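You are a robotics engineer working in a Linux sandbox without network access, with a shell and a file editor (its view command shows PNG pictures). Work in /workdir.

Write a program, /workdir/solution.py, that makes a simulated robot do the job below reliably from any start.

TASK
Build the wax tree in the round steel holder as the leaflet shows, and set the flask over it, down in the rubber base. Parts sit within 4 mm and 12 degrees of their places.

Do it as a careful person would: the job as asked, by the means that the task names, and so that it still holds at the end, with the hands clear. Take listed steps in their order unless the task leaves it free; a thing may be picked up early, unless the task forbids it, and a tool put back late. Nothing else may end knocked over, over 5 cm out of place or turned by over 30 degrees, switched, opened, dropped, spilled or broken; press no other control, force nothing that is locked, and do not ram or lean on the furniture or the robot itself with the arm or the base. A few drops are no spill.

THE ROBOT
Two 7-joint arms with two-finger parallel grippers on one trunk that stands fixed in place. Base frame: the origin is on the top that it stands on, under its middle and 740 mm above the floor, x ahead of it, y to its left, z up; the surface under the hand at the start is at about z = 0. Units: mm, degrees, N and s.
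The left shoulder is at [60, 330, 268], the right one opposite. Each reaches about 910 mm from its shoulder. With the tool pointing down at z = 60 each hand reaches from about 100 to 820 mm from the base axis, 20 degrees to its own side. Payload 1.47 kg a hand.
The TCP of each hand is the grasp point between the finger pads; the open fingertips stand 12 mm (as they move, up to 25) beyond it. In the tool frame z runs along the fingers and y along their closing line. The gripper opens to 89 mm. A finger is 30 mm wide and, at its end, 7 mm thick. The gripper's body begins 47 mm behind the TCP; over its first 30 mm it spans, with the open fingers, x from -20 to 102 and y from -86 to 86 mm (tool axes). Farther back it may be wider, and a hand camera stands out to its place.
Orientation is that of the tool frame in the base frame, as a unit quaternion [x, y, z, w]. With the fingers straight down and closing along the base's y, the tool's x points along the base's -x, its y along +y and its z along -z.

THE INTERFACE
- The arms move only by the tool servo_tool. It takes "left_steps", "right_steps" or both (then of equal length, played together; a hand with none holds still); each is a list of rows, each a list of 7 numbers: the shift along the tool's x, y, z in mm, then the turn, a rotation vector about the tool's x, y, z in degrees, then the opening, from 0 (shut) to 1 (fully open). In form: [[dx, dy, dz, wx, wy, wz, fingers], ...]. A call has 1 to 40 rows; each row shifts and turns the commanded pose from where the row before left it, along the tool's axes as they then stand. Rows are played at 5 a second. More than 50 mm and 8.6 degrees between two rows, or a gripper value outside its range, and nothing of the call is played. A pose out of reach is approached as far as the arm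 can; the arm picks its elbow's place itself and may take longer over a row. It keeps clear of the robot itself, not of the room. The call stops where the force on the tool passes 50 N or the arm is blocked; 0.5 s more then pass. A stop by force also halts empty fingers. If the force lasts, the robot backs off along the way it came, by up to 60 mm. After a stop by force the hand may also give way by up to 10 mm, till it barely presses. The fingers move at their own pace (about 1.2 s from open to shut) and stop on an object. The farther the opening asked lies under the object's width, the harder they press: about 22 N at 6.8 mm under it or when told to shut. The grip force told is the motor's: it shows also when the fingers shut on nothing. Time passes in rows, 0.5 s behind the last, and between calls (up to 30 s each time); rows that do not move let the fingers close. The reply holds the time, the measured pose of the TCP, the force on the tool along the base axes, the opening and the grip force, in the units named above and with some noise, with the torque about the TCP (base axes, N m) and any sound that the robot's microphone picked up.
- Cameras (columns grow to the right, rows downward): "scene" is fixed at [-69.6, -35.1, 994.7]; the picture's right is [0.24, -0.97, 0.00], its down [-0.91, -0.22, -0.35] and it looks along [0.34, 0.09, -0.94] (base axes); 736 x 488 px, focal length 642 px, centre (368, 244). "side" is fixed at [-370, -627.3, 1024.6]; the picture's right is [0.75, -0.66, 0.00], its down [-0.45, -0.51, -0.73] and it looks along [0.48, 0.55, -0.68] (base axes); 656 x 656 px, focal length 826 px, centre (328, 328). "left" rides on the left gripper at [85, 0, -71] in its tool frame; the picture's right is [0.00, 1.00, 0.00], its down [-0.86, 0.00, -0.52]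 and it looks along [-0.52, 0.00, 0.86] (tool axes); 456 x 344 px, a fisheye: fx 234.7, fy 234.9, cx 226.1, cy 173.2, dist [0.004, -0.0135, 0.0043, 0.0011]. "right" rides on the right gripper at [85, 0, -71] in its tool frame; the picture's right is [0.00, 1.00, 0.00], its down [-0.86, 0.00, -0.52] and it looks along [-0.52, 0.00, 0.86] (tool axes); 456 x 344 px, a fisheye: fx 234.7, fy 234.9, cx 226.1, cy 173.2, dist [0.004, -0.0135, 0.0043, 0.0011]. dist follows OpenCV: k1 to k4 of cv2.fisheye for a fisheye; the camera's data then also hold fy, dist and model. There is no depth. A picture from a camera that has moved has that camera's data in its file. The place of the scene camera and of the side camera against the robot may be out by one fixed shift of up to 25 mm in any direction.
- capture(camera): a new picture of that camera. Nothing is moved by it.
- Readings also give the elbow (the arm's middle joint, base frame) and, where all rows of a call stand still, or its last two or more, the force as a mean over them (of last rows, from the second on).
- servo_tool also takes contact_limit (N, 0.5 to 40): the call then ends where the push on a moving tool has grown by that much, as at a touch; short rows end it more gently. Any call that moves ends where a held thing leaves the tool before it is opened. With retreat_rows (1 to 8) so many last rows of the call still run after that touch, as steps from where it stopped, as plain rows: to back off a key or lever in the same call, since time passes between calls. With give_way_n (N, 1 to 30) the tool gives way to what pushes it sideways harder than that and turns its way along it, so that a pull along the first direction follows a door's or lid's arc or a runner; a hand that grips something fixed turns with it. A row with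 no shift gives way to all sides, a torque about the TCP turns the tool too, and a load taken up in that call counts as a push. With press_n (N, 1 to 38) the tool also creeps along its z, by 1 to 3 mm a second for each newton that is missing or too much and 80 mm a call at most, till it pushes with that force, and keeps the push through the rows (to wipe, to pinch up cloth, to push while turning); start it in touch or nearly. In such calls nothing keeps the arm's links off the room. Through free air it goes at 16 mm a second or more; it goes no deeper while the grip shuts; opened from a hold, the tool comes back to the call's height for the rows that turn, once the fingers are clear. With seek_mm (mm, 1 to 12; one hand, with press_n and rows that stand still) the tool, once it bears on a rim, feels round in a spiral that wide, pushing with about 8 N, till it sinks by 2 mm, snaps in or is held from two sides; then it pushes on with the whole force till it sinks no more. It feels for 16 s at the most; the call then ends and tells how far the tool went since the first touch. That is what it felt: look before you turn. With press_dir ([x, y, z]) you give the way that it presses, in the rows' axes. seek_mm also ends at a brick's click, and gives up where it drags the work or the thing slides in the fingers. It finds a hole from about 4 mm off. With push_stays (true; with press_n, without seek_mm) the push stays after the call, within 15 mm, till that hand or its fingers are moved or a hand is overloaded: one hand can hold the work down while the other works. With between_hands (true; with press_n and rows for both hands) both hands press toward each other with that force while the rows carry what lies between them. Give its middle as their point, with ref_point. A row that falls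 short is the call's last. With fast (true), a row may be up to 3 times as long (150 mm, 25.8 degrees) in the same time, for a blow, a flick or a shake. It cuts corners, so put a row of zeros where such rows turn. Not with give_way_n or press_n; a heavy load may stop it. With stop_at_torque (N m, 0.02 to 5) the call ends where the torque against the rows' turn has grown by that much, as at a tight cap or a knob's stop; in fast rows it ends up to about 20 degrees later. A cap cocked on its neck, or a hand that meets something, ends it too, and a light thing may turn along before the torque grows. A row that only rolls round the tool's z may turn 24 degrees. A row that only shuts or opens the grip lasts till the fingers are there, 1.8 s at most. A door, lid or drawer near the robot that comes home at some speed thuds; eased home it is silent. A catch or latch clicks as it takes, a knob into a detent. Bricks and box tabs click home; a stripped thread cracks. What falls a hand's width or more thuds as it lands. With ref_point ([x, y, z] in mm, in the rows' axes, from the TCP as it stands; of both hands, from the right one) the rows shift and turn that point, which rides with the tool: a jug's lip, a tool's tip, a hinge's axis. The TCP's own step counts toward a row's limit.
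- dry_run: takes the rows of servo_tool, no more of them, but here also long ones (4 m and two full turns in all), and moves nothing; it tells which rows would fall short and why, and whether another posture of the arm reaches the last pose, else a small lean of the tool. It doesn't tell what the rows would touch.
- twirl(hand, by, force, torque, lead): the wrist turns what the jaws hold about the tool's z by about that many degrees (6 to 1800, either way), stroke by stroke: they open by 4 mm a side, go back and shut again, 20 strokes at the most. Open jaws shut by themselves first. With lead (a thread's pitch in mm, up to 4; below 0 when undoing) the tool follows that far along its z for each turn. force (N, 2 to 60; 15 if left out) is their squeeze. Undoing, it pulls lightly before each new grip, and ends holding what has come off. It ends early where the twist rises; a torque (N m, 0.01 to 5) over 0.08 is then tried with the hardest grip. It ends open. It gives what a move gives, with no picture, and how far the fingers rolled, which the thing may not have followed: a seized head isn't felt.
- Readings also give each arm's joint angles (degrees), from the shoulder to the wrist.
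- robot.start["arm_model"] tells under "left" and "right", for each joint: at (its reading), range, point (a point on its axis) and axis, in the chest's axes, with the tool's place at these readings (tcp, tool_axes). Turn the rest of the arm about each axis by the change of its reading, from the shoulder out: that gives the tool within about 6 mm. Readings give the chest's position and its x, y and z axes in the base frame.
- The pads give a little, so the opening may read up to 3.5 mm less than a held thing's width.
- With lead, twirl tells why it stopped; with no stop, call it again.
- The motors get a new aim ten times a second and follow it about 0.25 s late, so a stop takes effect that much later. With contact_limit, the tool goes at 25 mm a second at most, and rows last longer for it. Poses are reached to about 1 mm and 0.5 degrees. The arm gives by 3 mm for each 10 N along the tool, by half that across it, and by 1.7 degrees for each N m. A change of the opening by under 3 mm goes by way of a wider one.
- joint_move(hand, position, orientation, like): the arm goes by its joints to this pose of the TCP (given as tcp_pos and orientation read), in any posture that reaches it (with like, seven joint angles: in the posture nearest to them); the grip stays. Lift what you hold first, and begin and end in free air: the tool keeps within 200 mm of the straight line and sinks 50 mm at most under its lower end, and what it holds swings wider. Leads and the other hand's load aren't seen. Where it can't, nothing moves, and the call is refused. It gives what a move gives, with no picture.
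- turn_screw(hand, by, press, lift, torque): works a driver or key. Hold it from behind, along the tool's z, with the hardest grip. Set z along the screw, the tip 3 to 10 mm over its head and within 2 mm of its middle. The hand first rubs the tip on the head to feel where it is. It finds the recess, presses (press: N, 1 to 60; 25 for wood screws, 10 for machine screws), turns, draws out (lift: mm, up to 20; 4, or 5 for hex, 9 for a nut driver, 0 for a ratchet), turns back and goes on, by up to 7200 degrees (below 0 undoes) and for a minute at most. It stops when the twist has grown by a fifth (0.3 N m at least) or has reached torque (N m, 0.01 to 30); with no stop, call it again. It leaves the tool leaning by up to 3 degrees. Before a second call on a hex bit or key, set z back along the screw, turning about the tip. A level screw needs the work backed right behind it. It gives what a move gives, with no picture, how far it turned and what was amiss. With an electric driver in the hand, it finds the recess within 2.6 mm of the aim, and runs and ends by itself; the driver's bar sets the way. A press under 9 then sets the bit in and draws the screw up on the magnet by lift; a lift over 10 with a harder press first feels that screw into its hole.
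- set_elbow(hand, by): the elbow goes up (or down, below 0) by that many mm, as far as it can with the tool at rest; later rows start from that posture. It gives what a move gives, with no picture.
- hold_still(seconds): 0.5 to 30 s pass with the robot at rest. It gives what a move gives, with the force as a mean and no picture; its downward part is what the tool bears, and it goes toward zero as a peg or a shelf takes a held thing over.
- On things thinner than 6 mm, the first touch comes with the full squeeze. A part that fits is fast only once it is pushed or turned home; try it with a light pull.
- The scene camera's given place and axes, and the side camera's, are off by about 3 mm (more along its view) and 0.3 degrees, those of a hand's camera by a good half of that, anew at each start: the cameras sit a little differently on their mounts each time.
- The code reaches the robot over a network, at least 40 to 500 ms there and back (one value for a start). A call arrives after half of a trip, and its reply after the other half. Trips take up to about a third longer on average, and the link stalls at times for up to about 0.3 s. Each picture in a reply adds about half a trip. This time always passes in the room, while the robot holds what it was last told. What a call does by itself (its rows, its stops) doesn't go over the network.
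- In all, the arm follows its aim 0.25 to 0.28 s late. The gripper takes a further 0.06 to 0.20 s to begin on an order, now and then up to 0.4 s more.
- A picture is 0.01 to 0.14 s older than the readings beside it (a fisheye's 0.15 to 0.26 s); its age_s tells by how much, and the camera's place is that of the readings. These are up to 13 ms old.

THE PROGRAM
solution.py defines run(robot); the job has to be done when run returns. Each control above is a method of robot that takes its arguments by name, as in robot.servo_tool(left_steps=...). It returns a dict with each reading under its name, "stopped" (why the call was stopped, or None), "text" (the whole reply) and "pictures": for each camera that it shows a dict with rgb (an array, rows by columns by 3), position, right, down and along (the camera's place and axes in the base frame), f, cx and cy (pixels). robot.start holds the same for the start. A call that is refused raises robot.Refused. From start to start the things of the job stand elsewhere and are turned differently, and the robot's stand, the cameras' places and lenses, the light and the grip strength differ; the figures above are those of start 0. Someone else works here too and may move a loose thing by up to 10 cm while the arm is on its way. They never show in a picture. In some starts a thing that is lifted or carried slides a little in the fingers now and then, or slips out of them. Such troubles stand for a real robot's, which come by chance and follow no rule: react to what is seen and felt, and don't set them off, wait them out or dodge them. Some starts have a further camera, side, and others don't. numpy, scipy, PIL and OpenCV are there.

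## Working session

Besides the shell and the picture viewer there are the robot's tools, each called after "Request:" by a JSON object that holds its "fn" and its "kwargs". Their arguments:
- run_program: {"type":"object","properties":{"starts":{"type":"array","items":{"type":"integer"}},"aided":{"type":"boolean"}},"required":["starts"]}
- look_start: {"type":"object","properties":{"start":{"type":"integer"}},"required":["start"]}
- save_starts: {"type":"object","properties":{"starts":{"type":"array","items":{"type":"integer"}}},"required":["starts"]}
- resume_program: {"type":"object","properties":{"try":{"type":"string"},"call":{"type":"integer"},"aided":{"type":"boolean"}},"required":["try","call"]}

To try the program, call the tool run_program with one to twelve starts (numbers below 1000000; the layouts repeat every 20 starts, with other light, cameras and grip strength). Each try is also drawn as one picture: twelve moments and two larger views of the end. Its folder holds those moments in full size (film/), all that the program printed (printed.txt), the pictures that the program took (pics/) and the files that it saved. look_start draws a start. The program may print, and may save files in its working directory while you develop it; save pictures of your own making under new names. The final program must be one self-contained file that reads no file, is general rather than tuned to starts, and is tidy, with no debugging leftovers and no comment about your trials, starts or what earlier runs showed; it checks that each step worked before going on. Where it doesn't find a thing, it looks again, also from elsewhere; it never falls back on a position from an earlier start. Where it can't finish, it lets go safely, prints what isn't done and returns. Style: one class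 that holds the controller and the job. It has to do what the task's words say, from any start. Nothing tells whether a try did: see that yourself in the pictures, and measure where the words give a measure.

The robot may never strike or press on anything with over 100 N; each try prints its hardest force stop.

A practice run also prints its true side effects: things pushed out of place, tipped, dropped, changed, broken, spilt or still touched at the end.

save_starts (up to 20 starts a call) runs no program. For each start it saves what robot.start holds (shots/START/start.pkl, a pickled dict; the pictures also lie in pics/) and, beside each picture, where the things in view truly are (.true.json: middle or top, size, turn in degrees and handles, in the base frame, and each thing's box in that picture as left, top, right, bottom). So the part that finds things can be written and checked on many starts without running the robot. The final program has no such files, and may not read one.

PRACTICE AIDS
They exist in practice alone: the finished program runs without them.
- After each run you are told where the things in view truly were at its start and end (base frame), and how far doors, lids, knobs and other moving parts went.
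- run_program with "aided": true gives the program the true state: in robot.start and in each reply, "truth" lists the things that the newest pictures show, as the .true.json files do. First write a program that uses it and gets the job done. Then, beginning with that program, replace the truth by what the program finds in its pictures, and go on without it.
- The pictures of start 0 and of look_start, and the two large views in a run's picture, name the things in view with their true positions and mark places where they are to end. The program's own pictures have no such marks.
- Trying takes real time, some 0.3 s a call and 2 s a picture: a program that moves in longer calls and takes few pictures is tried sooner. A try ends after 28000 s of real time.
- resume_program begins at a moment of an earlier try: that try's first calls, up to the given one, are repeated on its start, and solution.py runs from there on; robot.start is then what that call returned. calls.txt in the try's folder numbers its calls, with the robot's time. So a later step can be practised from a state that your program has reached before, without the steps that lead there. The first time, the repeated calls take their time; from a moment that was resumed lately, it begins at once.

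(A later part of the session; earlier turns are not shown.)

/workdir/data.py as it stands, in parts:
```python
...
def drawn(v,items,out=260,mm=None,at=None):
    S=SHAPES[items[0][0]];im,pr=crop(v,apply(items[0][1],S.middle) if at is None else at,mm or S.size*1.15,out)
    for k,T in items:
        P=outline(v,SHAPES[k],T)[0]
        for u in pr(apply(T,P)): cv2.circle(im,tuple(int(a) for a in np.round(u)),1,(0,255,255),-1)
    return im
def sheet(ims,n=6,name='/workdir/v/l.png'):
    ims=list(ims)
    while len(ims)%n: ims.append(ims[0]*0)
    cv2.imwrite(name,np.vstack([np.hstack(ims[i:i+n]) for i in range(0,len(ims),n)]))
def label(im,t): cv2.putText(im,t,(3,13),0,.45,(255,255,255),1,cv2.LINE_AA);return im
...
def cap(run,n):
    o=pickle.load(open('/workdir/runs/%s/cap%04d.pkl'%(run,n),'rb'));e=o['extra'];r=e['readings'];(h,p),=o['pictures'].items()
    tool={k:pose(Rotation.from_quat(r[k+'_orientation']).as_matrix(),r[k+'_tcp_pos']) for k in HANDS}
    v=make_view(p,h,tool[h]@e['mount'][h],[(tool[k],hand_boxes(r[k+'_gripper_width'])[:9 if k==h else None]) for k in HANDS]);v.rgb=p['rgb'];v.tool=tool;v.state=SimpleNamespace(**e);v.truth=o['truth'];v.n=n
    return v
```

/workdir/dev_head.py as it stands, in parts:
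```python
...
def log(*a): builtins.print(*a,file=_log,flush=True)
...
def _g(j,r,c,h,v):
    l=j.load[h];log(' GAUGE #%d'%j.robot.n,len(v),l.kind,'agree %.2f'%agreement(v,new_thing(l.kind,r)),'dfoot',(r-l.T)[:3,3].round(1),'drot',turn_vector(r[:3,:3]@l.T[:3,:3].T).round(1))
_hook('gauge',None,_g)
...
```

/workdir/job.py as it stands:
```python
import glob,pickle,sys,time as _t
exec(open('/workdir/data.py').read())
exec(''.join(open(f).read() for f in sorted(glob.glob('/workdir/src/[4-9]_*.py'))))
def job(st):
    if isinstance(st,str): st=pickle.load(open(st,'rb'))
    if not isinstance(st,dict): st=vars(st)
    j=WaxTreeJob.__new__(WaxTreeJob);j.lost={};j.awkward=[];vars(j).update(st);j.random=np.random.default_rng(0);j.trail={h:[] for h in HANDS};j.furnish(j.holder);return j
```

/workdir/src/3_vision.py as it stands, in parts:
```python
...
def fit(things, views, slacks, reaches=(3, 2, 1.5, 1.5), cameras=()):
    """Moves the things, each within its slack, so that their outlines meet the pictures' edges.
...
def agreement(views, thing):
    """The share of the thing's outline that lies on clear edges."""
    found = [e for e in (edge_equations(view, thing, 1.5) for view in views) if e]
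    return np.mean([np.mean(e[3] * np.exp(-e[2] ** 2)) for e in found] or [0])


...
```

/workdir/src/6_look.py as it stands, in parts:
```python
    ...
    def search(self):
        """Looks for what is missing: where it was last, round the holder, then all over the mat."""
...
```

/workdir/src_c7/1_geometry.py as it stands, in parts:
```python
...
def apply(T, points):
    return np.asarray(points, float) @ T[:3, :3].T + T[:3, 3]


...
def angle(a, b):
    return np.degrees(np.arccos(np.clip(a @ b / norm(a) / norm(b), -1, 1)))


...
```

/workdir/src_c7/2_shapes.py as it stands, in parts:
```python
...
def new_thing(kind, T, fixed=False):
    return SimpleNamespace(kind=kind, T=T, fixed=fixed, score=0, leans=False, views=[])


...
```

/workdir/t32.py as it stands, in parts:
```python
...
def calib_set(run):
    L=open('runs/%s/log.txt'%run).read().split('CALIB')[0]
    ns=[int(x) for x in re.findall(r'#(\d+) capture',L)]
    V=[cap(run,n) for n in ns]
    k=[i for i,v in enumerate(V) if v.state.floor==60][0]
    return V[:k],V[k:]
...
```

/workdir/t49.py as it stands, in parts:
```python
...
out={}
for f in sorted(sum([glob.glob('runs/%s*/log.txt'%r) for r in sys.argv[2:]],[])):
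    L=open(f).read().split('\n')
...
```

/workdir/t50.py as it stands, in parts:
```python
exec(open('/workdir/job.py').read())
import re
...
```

```bash
cd /workdir && cat > t51.py <<'EOF'
exec(open('/workdir/job.py').read())
import re
ims=[]
for f in sorted(sum([glob.glob('runs/%s*/log.txt'%r) for r in sys.argv[1:]],[])):
    run=f[5:-8];t=open(f).read()
    if 'INSERT' not in t or not re.search(r'INSERT #\d+ flask',t) or 'REVIEW' not in t[t.rindex(' flask '):]: continue
    ns=[int(x) for x in re.findall(r'#(\d+) capture',t)][-3:];V=[cap(run,n) for n in ns];j=job(V[-1].state)
    if 'flask' not in j.tree: continue
    fl=new_thing('flask',j.tree['flask'].T);fit([fl],V,[[3,3,5,3,3,1]],(4,3,2,1.5,1.5))
    off=re.findall(r'LETGO.*off \[(.*?)\]',t)[-1]
    print(run,'foot',(fl.T[:3,3]-j.holder).round(1),'top',(apply(fl.T,130*Z)-j.holder).round(1),'tilt %.1f'%angle(fl.T[:3,2],Z),'agree %.2f'%agreement(V,fl),'| letgo',off)
    ims.append(label(drawn(V[0],[('flask',fl.T)],330,85),run))
sheet(ims,4)
EOF
OMP_NUM_THREADS=1 python t51.py 019 023
```

```text
019_start0 foot [-2.4 -1.6  8.2] top [ -1.3  -0.3 138.2] tilt 0.8 agree 0.65 | letgo  0.4  0.7 -0.5
019_start10 foot [ 0.1 -2.6  8. ] top [ -0.3  -0.9 137.9] tilt 0.8 agree 0.63 | letgo -0.3 -0.1  0.4
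019_start2 foot [-2.7 -0.7  8.2] top [ -1.6   0.6 138.2] tilt 0.7 agree 0.68 | letgo -0.7  0.1  0.8
019_start6 foot [ 3.5  1.2 11.2] top [  3.4   0.2 141.2] tilt 0.4 agree 0.43 | letgo  0.  -0.6  0.1
019_start7 foot [1.9 1.  8.2] top [  2.2   2.  138.2] tilt 0.5 agree 0.66 | letgo  1.5  0.2 -0.2
019_start8 foot [ 2.  -0.9  8.1] top [  0.7  -0.8 138.1] tilt 0.6 agree 0.68 | letgo  1.2 -0.5 -0.1
019_start9 foot [-2.2 -1.5  8.1] top [ -1.9  -0.3 138.1] tilt 0.6 agree 0.66 | letgo -0.1  0.5  0.2
023_start11 foot [ 2.2 -0.8  7.8] top [  1.7   0.6 137.8] tilt 0.6 agree 0.68 | letgo 0.4 0.4 0.5
023_start15 foot [ 0.4 -1.5  7.8] top [ -0.1   0.3 137.8] tilt 0.8 agree 0.62 | letgo  0.4 -0.2  0.7
023_start16 foot [-0.6 -2.9  7.9] top [  0.8  -1.3 137.9] tilt 1.0 agree 0.63 | letgo  0.9 -2.4 -2.4
023_start4 foot [ 0.3 -1.8  8. ] top [ -0.   -0.9 138. ] tilt 0.4 agree 0.61 | letgo  2.9 -6.1  1.5
023_start5 foot [ 2.3 -0.7  7.9] top [  2.1   1.1 137.9] tilt 0.8 agree 0.64 | letgo  3.1 -2.7  1.9
```

View /workdir/v/l.png

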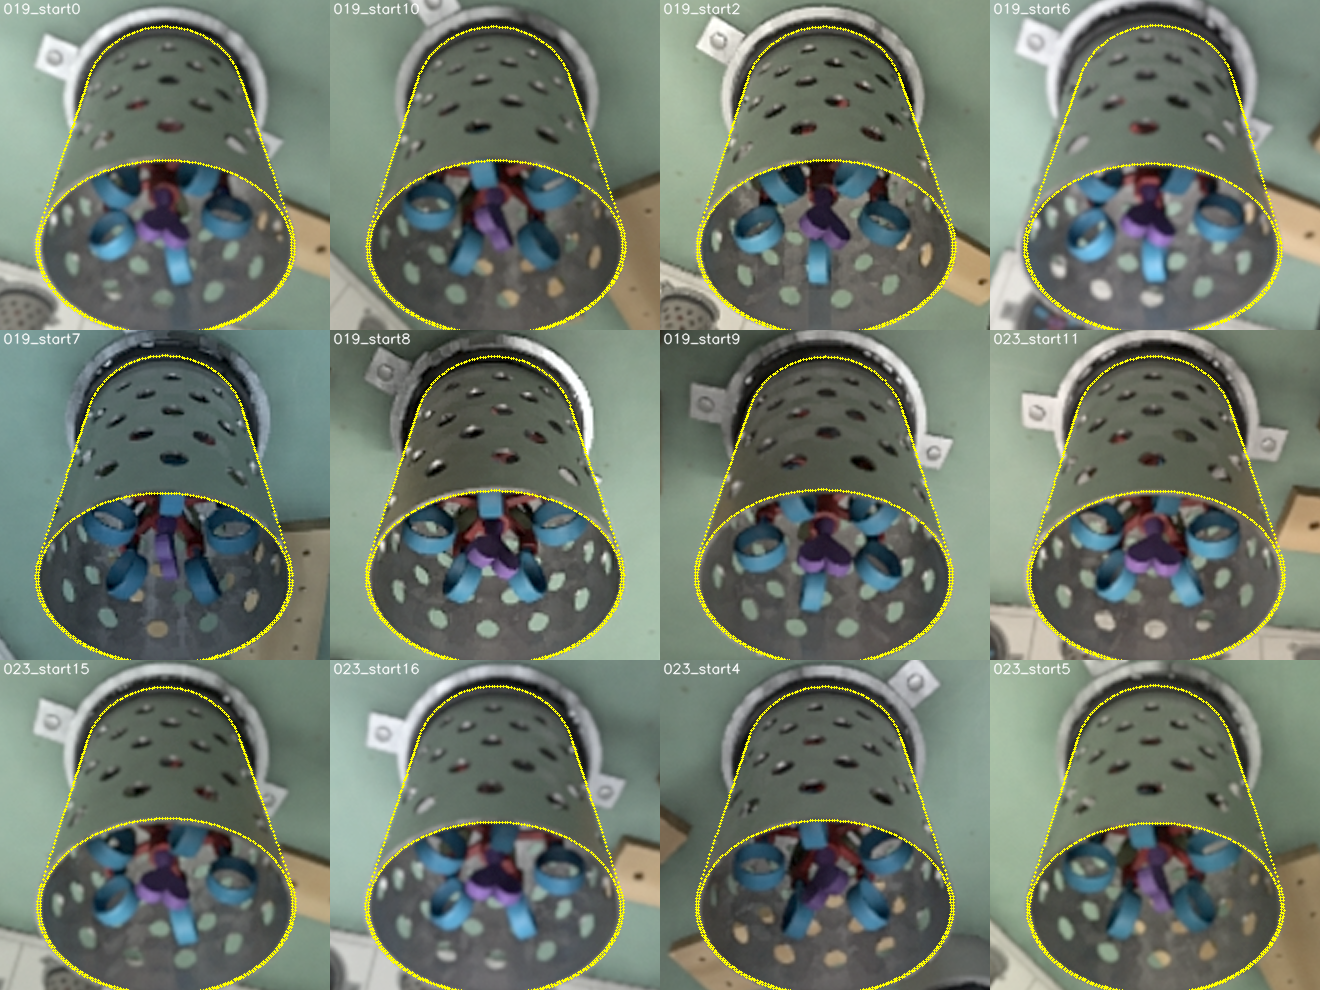

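```bash
cd /workdir && wc src/*.py && cat src/1_geometry.py src/2_shapes.py src/2b_holds.py
```

```text
  195  1126  7494 src/1_geometry.py
  147   966  6686 src/2_shapes.py
  103   768  5493 src/2b_holds.py
  319  2136 16202 src/3_vision.py
  244  1468 12248 src/4_motion.py
  181  1264 10457 src/5_stock.py
  226  1368 11806 src/6_look.py
  148  1115  8654 src/7_plan.py
  213  1060 10214 src/8_handle.py
  126   551  5245 src/9_job.py
 1902 11822 94499 total
"""Builds the wax tree in the steel holder and sets the flask over it.

Lengths are in mm, angles in degrees, poses are 4 x 4 matrices in the base frame.
"""
import contextlib
import itertools
from types import SimpleNamespace

import cv2
import numpy as np
from scipy.ndimage import gaussian_filter1d
from scipy.sparse.csgraph import dijkstra
from scipy.spatial import cKDTree
from scipy.spatial.transform import Rotation

# ---------------------------------------------------------------- geometry

X, Y, Z = np.eye(3)
DOWN = np.diag([-1.0, 1, -1])
norm, inv = np.linalg.norm, np.linalg.inv


def axis_turn(i, j, degrees):
    a = np.radians(degrees)
    R = np.zeros(np.shape(a) + (3, 3))
    R[..., 3 - i - j, 3 - i - j] = 1
    R[..., i, i] = R[..., j, j] = np.cos(a)
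    R[..., j, i], R[..., i, j] = np.sin(a), -np.sin(a)
    return R


def rx(degrees):
    return axis_turn(1, 2, degrees)


def ry(degrees):
    return axis_turn(2, 0, degrees)


def rz(degrees):
    return axis_turn(0, 1, degrees)


def turn(vector):
    return Rotation.from_rotvec(vector, degrees=True).as_matrix()


def turn_vector(R):
    return Rotation.from_matrix(R).as_rotvec(degrees=True)


def pose(R=np.eye(3), p=(0, 0, 0)):
    T = np.zeros(np.shape(R)[:-2] + (4, 4))
    T[..., :3, :3], T[..., :3, 3], T[..., 3, 3] = R, p, 1
    return T


def shifted(T, by):
    return pose(T[:3, :3], T[:3, 3] + by)


def apply(T, points):
    return np.asarray(points, float) @ T[:3, :3].T + T[:3, 3]


def wrap(degrees, period=360):
    return (degrees + period / 2) % period - period / 2


def heading(vector):
    return np.degrees(np.arctan2(vector[1], vector[0]))


def angle(a, b):
    return np.degrees(np.arccos(np.clip(a @ b / norm(a) / norm(b), -1, 1)))


def alike(A, B, shift, spin):
    return norm(A[:3, 3] - B[:3, 3]) < shift and norm(turn_vector(A[:3, :3].T @ B[:3, :3])) < spin


def tool_axes(yaw, tilt=0):
    """Fingers down, the camera looking towards yaw; a tilt swings the fingers that way."""
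    return rz(yaw) @ ry(-tilt) @ DOWN


# ---------------------------------------------------------------- the arms

HANDS = ("left", "right")
OTHER = {"left": "right", "right": "left"}
MIRROR = {"left": np.diag([1.0, -1, 1]), "right": np.eye(3)}
SHOULDER, UPPER_ARM = np.array([60, -330, 268.0]), np.array([52.5, 0, 293])
FOREARM, WRIST = np.array([-77.5, 0, 342.5]), np.array([-76, 0, 246.8])
FLANGE = np.diag([-1.0, -1, 1])
LOW = np.array([-175, -116, -175, -3, -175, -95, -175])
HIGH = np.array([175, 118, 175, 181, 175, 178, 175])
EASY, EASY_SPAN = np.array([0, 0, 0, 100, 0, 55, 0]), np.array([110, 85, 110, 68, 130, 95, 155])
# The camera of a parked arm sees what the other arm holds up: along the closing line, and across it.
PARKED = np.array([0.0, -12, 2, 100, 33, 100, -15])
SHOWN = np.array([[36.0, -4, 4, 95, 15, 62, 55], [36, -4, 4, 95, 15, 62, 145]])
FOOTPRINTS = [(0, 0, 60), (60, 330, 70), (60, -330, 70)]
# Balls that cover the right arm: link, centre in the link's frame, radius. Link 0 is its foot, link 6 the hand.
BALLS = np.array([
    (0, 16, 0, -208, 63), (0, 16, 0, -160, 63), (0, 16, 0, -112, 63), (0, 0, 0, -60, 52),
    (0, 0, 0, 0, 54), (1, 0, 95, 0, 48), (1, 0, 95, 55, 48), (1, 0, 80, 110, 48),
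    (1, 0, 0, 130, 48), (1, 0, 0, 180, 48), (2, 26, 0, 240, 48), (2, 52, 0, 293, 48),
    (3, 0, -90, 0, 46), (3, -77, -90, 0, 46), (3, -77, -50, 77, 45), (3, -77, 0, 127, 45),
    (4, 0, 0, -165, 44), (4, 0, -30, -120, 40), (4, 0, -65, -70, 34), (4, 0, -75, 0, 36),
    (5, 0, 0, 0, 45), (5, -5, 45, 0, 42), (5, -76, 15, -15, 46), (5, -76, 0, 35, 44),
    (5, -76, 0, 80, 42), (6, -10, 0, -115, 52), (6, 0, 35, -65, 38), (6, 0, -35, -65, 38),
    (6, 0, 0, 3, 36), (6, 50, 0, -105, 18), (6, 88, 0, -76, 22)], float)
LINK, RADIUS = BALLS[:, 0].astype(int), BALLS[:, 4]


def forward(hand, q):
    """The tool poses and the centres of the covering balls for rows of joint angles."""
    q = np.atleast_2d(q)
    R, frames = np.eye(3), []
    for k, about in enumerate((rz, ry, rz, ry, rz, ry, rz)):
        R = R @ about(q[:, k])
        frames.append(R)
    frames[0], frames[6] = rz(np.zeros(len(q))), R @ FLANGE
    shoulder = np.tile(SHOULDER, (len(q), 1))
    elbow = shoulder + frames[2] @ UPPER_ARM
    wrist = elbow + frames[3] @ FOREARM
    tcp = wrist + frames[5] @ WRIST
    origins = np.array([shoulder, shoulder, shoulder, elbow, wrist, wrist, tcp])
    centres = np.einsum("bnij,bj->nbi", np.array(frames)[LINK], BALLS[:, 1:4])
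    M = MIRROR[hand]
    return pose(M @ frames[6] @ M, tcp @ M), (centres + origins[LINK].swapaxes(0, 1)) @ M


def inverse(hand, T, spare=4):
    """All postures for a tool pose, in steps of the last joint, that keep off the joint limits."""
    M = MIRROR[hand]
    q7 = np.arange(-171.0, 172, 1.5)
    R6 = M @ T[:3, :3] @ M @ FLANGE @ rz(-q7)
    reach = M @ T[:3, 3] - R6 @ WRIST - SHOULDER
    a, b = norm(UPPER_ARM), norm(FOREARM)
    bend = ((reach ** 2).sum(1) - a * a - b * b) / (2 * a * b)
    ok = abs(bend) < 0.985
    q7, R6, reach = q7[ok], R6[ok], reach[ok]
    q4 = np.degrees(np.arccos(bend[ok])) + angle(UPPER_ARM, FOREARM)
    w4, w6 = ry(-q4) @ UPPER_ARM + FOREARM, np.einsum("nji,nj->ni", R6, reach)
    with np.errstate(invalid="ignore"):
        spread = np.arccos(w4[:, 2] / np.hypot(w6[:, 0], w6[:, 2]))
    found = []
    for wrist_side, shoulder_side in itertools.product((1, -1), repeat=2):
        q6 = wrap(np.degrees(wrist_side * spread - np.arctan2(w6[:, 0], w6[:, 2])))
        q5 = wrap(heading(w4.T) - heading(np.einsum("nij,nj->in", ry(q6), w6)))
        R3 = R6 @ ry(-q6) @ rz(-q5) @ ry(-q4)
        q1 = heading(shoulder_side * R3[:, :2, 2].T)
        q2 = shoulder_side * np.degrees(np.arccos(np.clip(R3[:, 2, 2], -1, 1)))
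        q3 = heading(shoulder_side * (R3[:, 2, :2] * [-1, 1]).T)
        found.append(np.stack([q1, q2, q3, q4, q5, q6, q7], 1))
    q = np.concatenate(found)
    return q[((q > LOW + spare) & (q < HIGH - spare)).all(1)]


def finger_reach(opening):
    """How far the fingertips stand beyond the TCP."""
    return np.interp(opening, [0, 8, 22, 44.6, 66.6, 89], [24.8, 25.4, 25.3, 23.6, 19.7, 12.2])


def hand_boxes(opening):
    """Boxes (lowest and highest corner, tool frame) that cover the hand; the first four are fingers."""
    h, t = opening / 2, finger_reach(opening)
    side = np.array([[(-15, h, t - 40), (15, h + 7, t)],
                     [(-8.5, h + 7, t - 40), (8.5, h + 13.5, t - 9.5)],
                     [(-14, h + 1, -50), (14, h + 20, t - 40)],
                     [(-9, h + 13, -88), (9, 56 + 0.7 * h, t - 55)]])
    mirrored = np.sort(side * [1, -1, 1], axis=1)
    body = np.array([[(-24, -52, -85), (29, 52, -46)], [(-38, -52, -165), (38, 52, -85)],
                     [(-57, -19, -145), (-30, 19, -82)], [(29, -7, -130), (78, 7, -80)],
                     [(70, -13, -95), (107, 13, -58)]])
    return np.concatenate([side[:2], mirrored[:2], side[2:], mirrored[2:], body])


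def corners(boxes):
    picks = np.array(list(itertools.product((0, 1), repeat=3)))
    return np.asarray(boxes, float)[..., picks, [0, 1, 2]]


def bounds(points):
    return np.array([[points.min(0), points.max(0)]])


def box_gaps(boxes, points):
    """For each box the distance to the nearest point, below 0 where one lies inside."""
    if not len(points):
        return np.full(len(boxes), 99.0)
    d = np.maximum(boxes[:, None, 0] - points, points - boxes[:, None, 1])
    return (norm(np.maximum(d, 0), axis=2) + np.minimum(d.max(2), 0)).min(1)


# ---------------------------------------------------------------- the things

def circle(r, z, x=0.0, n=24):
    a = np.linspace(0, 2 * np.pi, n, endpoint=False)
    return np.stack([x + r * np.cos(a), r * np.sin(a), np.full(n, z)], 1)


def lathe(profile, x=0.0, n=20):
    return np.concatenate([circle(r, z, x, n) for r, z in profile])


def turned_skin(profile, step, x=0.0):
    """Points on the surface that a profile of (radius, height) sweeps out."""
    rings = []
    for a, b in zip(profile, profile[1:]):
        for r, z in np.linspace(a, b, int(norm(np.subtract(a, b)) / step) + 2):
            rings.append(circle(r, z, x, int(2 * np.pi * r / step) + 1))
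    return np.concatenate(rings)


def box_skin(low, high, step):
    """Points on the top and the sides of a box."""
    axes = [np.linspace(a, b, int((b - a) / step) + 2) for a, b in zip(low, high)]
    P = np.stack(np.meshgrid(*axes), -1).reshape(-1, 3)
    return P[(P[:, :2] == low[:2]).any(1) | (P == high).any(1)]


def shape(colour, hulls, skin, middle, period=0, rims=()):
    """A model: convex pieces, surface points, the height of its middle, its turn symmetry."""
    ends = np.cumsum([0] + [len(piece) for piece in (*hulls, *rims)])
    pieces = [np.arange(a, b) for a, b in zip(ends, ends[1:])]
    points = np.concatenate([*hulls, *rims])
    boxes = np.concatenate([bounds(np.concatenate(part)) for part in (hulls[:-1], hulls[-1:]) if part])
    return SimpleNamespace(
        colour=colour, points=points, boxes=boxes + [[-1], [1]], hulls=pieces[:len(hulls)], rims=pieces[len(hulls):],
        skin=np.concatenate(skin), middle=middle * Z, period=period,
        size=norm(points - middle * Z, axis=1).max(), height=points[:, 2].max())


def trunk_shape(length):
    pin = [(2.7, 0), (3.5, 0.8), (3.5, length - 0.8), (2.7, length)]
    body = [(5.95, 7.8), (5.95, length - 7.8)]
    skin = turned_skin(pin[:2] + body + pin[2:] + [(0, length)], 2.5)
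    return shape("red", [lathe(pin), lathe(body)], [skin], length / 2)


def runner_shape():
    hub, socket = [(7.5, 0), (7.5, 18)], [(5.15, 0), (5.15, 10.6)]
    arm = lathe([(2.85, 5), (2.85, 26)], n=8)[:, ::-1] + 2.45 * Z
    hulls, skin = [lathe(hub)], [turned_skin(hub + [(4, 18)], 3)]
    for R in rz(72 * np.arange(5)):
        hulls += [lathe(socket, SOCKET_CIRCLE) @ R.T, arm @ R.T]
        skin += [turned_skin(socket + [(3, 10.6)], 3, SOCKET_CIRCLE) @ R.T,
                 box_skin((9, -2, 2.5), (23, 2, 5.3), 4) @ R.T]
    return shape("red", hulls, skin, 6, period=72)


def ring_cut(kind, a):
    """A ring's outer radius and half width at an angle from its top."""
    return [np.interp(abs(a), [0, 15, 30, 45, 60, 90, 180], row) for row in RINGS[kind][2:]]


def ring_shape(kind, colour):
    """A ring in the plane y = 0, on a stem."""
    (centre, inner, _, _), cuts = RINGS[kind], []
    for a in np.linspace(-180, 180, 25):
        r, w = ring_cut(kind, a)
        cut = [(0, s * y, z) for s in (1, -1)
               for y, z in ((w - 0.4, inner), (w, (inner + r) / 2), (w - 1.2, r))]
        cuts.append(cut @ ry(a).T + centre * Z)
    stem = [(1.3, 0), (2, 0.7), (2, centre - inner - 0.5)]
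    hulls = [np.concatenate(cuts[k:k + 2]) for k in range(24)] + [lathe(stem, n=10)]
    return shape(colour, hulls, cuts + [turned_skin(stem, 2.5)], centre, period=180)


def heart_shape():
    pin, collar = [(2.7, 0), (3.4, 0.7), (3.4, 8)], [(4.9, 7.8), (4.9, 9.3), (3.4, 15)]
    hulls = [lathe(pin), lathe(collar)]
    for side in (1, -1):
        lobe = np.vstack([circle(5.93, 0, 5.9 * side, 16)[:, [0, 2, 1]] + 30.1 * Z,
                          [(2.5, 0, 16), (-2.5, 0, 16)]])
        hulls.append(np.vstack([lobe + 2.9 * Y, lobe - 2.9 * Y]))
    skin = hulls[2:] + [turned_skin(pin + collar, 2.5), box_skin((-6, -2.9, 22), (6, 2.9, 33), 3)]
    return shape("purple", hulls, skin, 22, period=180)


def rack_shape(x, y):
    box = (-x, -y, 0), (x, y, 14.2)
    return shape("wood", [corners(box)], [box_skin(*box, 3.5)], 14, period=180)


def holder_shape():
    lug = (-11, -83.6, 0), (11, 83.6, 4.6)
    skin = [turned_skin([(63.8, 0), (63.8, 10.1), (58.5, 10.1), (57, 4), (0, 4)], 3),
            box_skin(*lug, 3.5)]
    skin += [turned_skin([(4.5, 7), (0, 7)], 3) + 74 * side * Y for side in (1, -1)]
    return shape("steel", [lathe([(63.8, 0), (63.8, 10.1)], n=72), corners(lug)], skin, 7, 180)


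def base_shape():
    profile = [(55.9, 0), (55.9, 19), (51, 19), (51, 5), (8, 5), (8, 16), (4, 16)]
    return shape("black", [lathe(profile[:2], n=72)], [turned_skin(profile, 4)], 10)


def flask_shape():
    wall = [(50, 0), (50, 130)]
    skin = [turned_skin(wall, 5), circle(48, 130, n=60)]
    return shape("grey", [lathe(wall, n=72)], skin, 65, rims=[circle(49, 130, n=72)])


SOCKET_CIRCLE = 29.0
# The rings: height of the centre, inner radius, and outer radii and half widths from top to stem.
RINGS = {"signet": (27, 9.55, [13.3, 13.9, 14.2, 13.5, 12.3, 11.6, 11.25], [5.25, 5.1, 4.8, 4.1, 3.3, 2.5, 2.4]),
         "band": (26.5, 9, [11.6] * 7, [4.4] * 7)}
SHAPES = {
    "holder": holder_shape(), "base": base_shape(), "flask": flask_shape(),
    "rack": rack_shape(39.2, 101), "block": rack_shape(24.5, 61),
    "short trunk": trunk_shape(27), "long trunk": trunk_shape(45),
    "runner": runner_shape(), "heart": heart_shape(),
    "signet": ring_shape("signet", "olive"), "band": ring_shape("band", "blue")}
COUNTS = {kind: 1 for kind in SHAPES} | {"signet": 5, "band": 5, "runner": 2}
ROUND = {"holder": (63.8, 10), "base": (55.9, 19), "flask": (49, 130)}
# The lean of each part's axis when it lies on its side.
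LYING = {"signet": 85, "band": 90, "heart": 95, "short trunk": 90, "long trunk": 90}
# How far a fit may shift and turn a thing: at rest, in any attitude, on its pin, rocking on its pin.
FLAT, FREE = [4, 4, 0.01, 0.01, 0.01, 10], [3, 3, 3, 10, 10, 10]
SEATED, ROCKING = [1, 1, 0.01, 0.01, 0.01, 6], [1, 1, 0.3, 6, 6, 6]
# The same between the pads, which close along y: held by flat faces, round the axis, by its edges.
BY_FACES, BY_SHAFT, BY_EDGES = [2, 0.15, 2, 0.3, 2, 0.3], [2, 0.15, 2, 0.3, 2, 8], [2, 0.5, 2, 3, 6, 3]
# Where the small wooden block is screwed down, from the holder.
BLOCK_PLACE = np.array([55.2, 164.8, 0])
# The mouths of the rack's holes, and the height at which a ring stands in one.
RACK_HOLES, IN_RACK = np.array([(x, y, 14.2) for x in (-20, 20) for y in range(-80, 81, 40)]), 6.3


def new_thing(kind, T, fixed=False):
    return SimpleNamespace(kind=kind, T=T, fixed=fixed, score=0, leans=False, views=[])


def middle_of(thing):
    return apply(thing.T, SHAPES[thing.kind].middle)


def skin_of(thing):
    return apply(thing.T, SHAPES[thing.kind].skin)



# ---------------------------------------------------------------- grips and seats

# How exactly a hold controls its part: to move it aside, to set it in a firm hole, in a loose socket.
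ROUGH, FAIR, EXACT = range(3)


def hold(frame, tilt, width, below, gap, slack, grade, cost=0):
    """A way to grip a part. The frame lies at the point to be gripped, z up, y along the closing line.

    The fingers reach `below` under that point; tilted, they do so with one corner. The result's
    grip is the part's pose in the tool frame.
    """
    R, a = tool_axes(0, tilt), np.radians(abs(tilt))
    inset = below / (np.sin(a) + np.cos(a))
    contact = np.array([np.sign(tilt) * (15 - inset), 0, finger_reach(width) - inset])
    return SimpleNamespace(grip=inv(frame @ pose(R, -R @ contact)), contact=contact, width=width,
                           opening=width + 2 * gap, slack=slack, grade=grade, cost=cost)


def upright_holds(tips, width, gap, yaw_step):
    slack = BY_FACES if yaw_step == 180 else BY_SHAFT
    return [hold(pose(rz(yaw), (tips + 6) * Z), tilt, width, 6, gap, slack, EXACT, 2 * abs(tilt))
            for yaw in range(0, 360, yaw_step) for tilt in (0, 22, -22, 38, -38)]


def lying_frames(height):
    for up, along in itertools.product((Y, -Y), (Z, -Z)):
        yield pose(np.array([along, np.cross(up, along), up]).T, height * Z)


def lying_holds(height, width, below):
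    return [hold(frame, tilt, width, below, 3, BY_EDGES, FAIR, 30 + abs(abs(tilt) - 45))
            for frame in lying_frames(height) for tilt in (0, 25, -25, 35, -35, 45, -45, 55, -55, 62, -62)]


def ring_holds(kind):
    """Holds for a lying ring: across it, askew across it, by its stem, or by its wall."""
    centre, inner, _, _ = RINGS[kind]
    holds = lying_holds(centre + 0.2, 23.2, 3.4)
    for frame, way, tilt in itertools.product(lying_frames(centre), (25, -25), (0, 40, -40)):
        holds.append(hold(frame @ pose(rz(way)), tilt, 23.5, 3.2, 3, BY_EDGES, ROUGH, 60))
    for frame, tilt in itertools.product(lying_frames(7), (32, -32, 45, -45, 58, -58)):
        holds.append(hold(frame, tilt, 4, 1.4, 3, BY_EDGES, ROUGH, 130))
    for a, up, along in itertools.product((0, 45, -45, 90, -90, 130, -130), (Y, -Y), (X, -X)):
        outer, half_width = ring_cut(kind, a)
        point = (inner - 0.9 + outer) / 2 * Z + (half_width - 2) * up
        frame = pose(ry(a), centre * Z) @ pose(np.array([along, np.cross(up, along), up]).T, point)
        holds += [hold(frame, tilt, outer - inner + 0.9, 2, 2.6, BY_EDGES, ROUGH, 110 + 2 * abs(abs(tilt) - 45))
                  for tilt in (33, -33, 45, -45, 58, -58)]
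    skin = SHAPES[kind].skin
    return [grasp for grasp in holds if box_gaps(hand_boxes(grasp.opening), apply(grasp.grip, skin)).min() > 0.8]


# Seen from the side, a held part appears this much farther from the hand's own camera than it is.
GAUGE_OFFSET = np.array([0.3, 0, -0.45])
# The opening of an empty hand that hovers over its work: wide enough to look between the fingers.
LOOKING = 50
HOLDS = {
    "base": upright_holds(7, 16, 5, 30),
    "short trunk": upright_holds(10, 11.9, 4, 30) + lying_holds(14, 11.9, 4.5),
    "long trunk": upright_holds(32, 11.9, 3, 18) + lying_holds(34, 11.9, 4.5),
    "runner": upright_holds(8.5, 14.5, 2.75, 18),
    "heart": upright_holds(27.4, 5.8, 3, 180) + lying_holds(30, 23.6, 2.6),
    "signet": upright_holds(31, 10.5, 2.5, 180) + ring_holds("signet"),
    "band": upright_holds(24, 8.8, 3, 180) + ring_holds("band"),
    "flask": [hold(pose(rz(yaw)) @ pose(p=(0, 47.8 * side, 106)), 0, 4.4, 6, 4, BY_EDGES, EXACT)
              for yaw in range(0, 360, 18) for side in (1, -1)]}


def new_seat(name, kind, on, height, depth, push, yaw=None, radius=0):
    """A part's place on another: its height there, how deep it goes in, how hard it may be pushed."""
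    return SimpleNamespace(name=name, kind=kind, on=on, height=height, depth=depth, push=push,
                           yaw=yaw, radius=radius)


def ring_seats(kind, runner):
    """The sockets in an order that keeps the loose runner in balance."""
    return [new_seat(f"{kind} {k + 1}", kind, runner, 2.6, 8, 3, yaw, SOCKET_CIRCLE)
            for k, yaw in enumerate((36, 180, -36, 108, -108))]


SEATS = [new_seat("rubber base", "base", "holder", 4, 6, 25),
         new_seat("short trunk", "short trunk", "rubber base", 9.3, 7, 20),
         new_seat("lower runner", "runner", "short trunk", 19.2, 7.8, 12, 180),
         *ring_seats("signet", "lower runner"),
         new_seat("long trunk", "long trunk", "lower runner", 10.2, 7.8, 12),
         new_seat("upper runner", "runner", "long trunk", 37.2, 7.8, 8, 180),
         *ring_seats("band", "upper runner"),
         new_seat("heart", "heart", "upper runner", 10.2, 7.8, 8, 90),
         new_seat("flask", "flask", "rubber base", 5, 14, 20)]
# After each stage the tree is checked, since the next one closes it in.
STAGES = SEATS[:8], SEATS[8:-1], SEATS[-1:]
# Where a part's foot is tried, from the aimed place, when it lands on the rim of its hole.
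PROBES = [0 * X, *(1.3 * rz(a) @ X for a in (0, 180, 120, 300, 60, 240))]


def new_goal(T, cost, grade=ROUGH, depth=0, push=0, seat=None, rise=55):
    """A pose for a part: on the mat, in a hole of some depth, or in its seat."""
    outward = rz(seat.yaw) @ X if seat and seat.radius else 0 * X
    return SimpleNamespace(T=T, cost=cost, grade=grade, depth=depth, push=push, seat=seat, rise=rise,
                           outward=outward)
```

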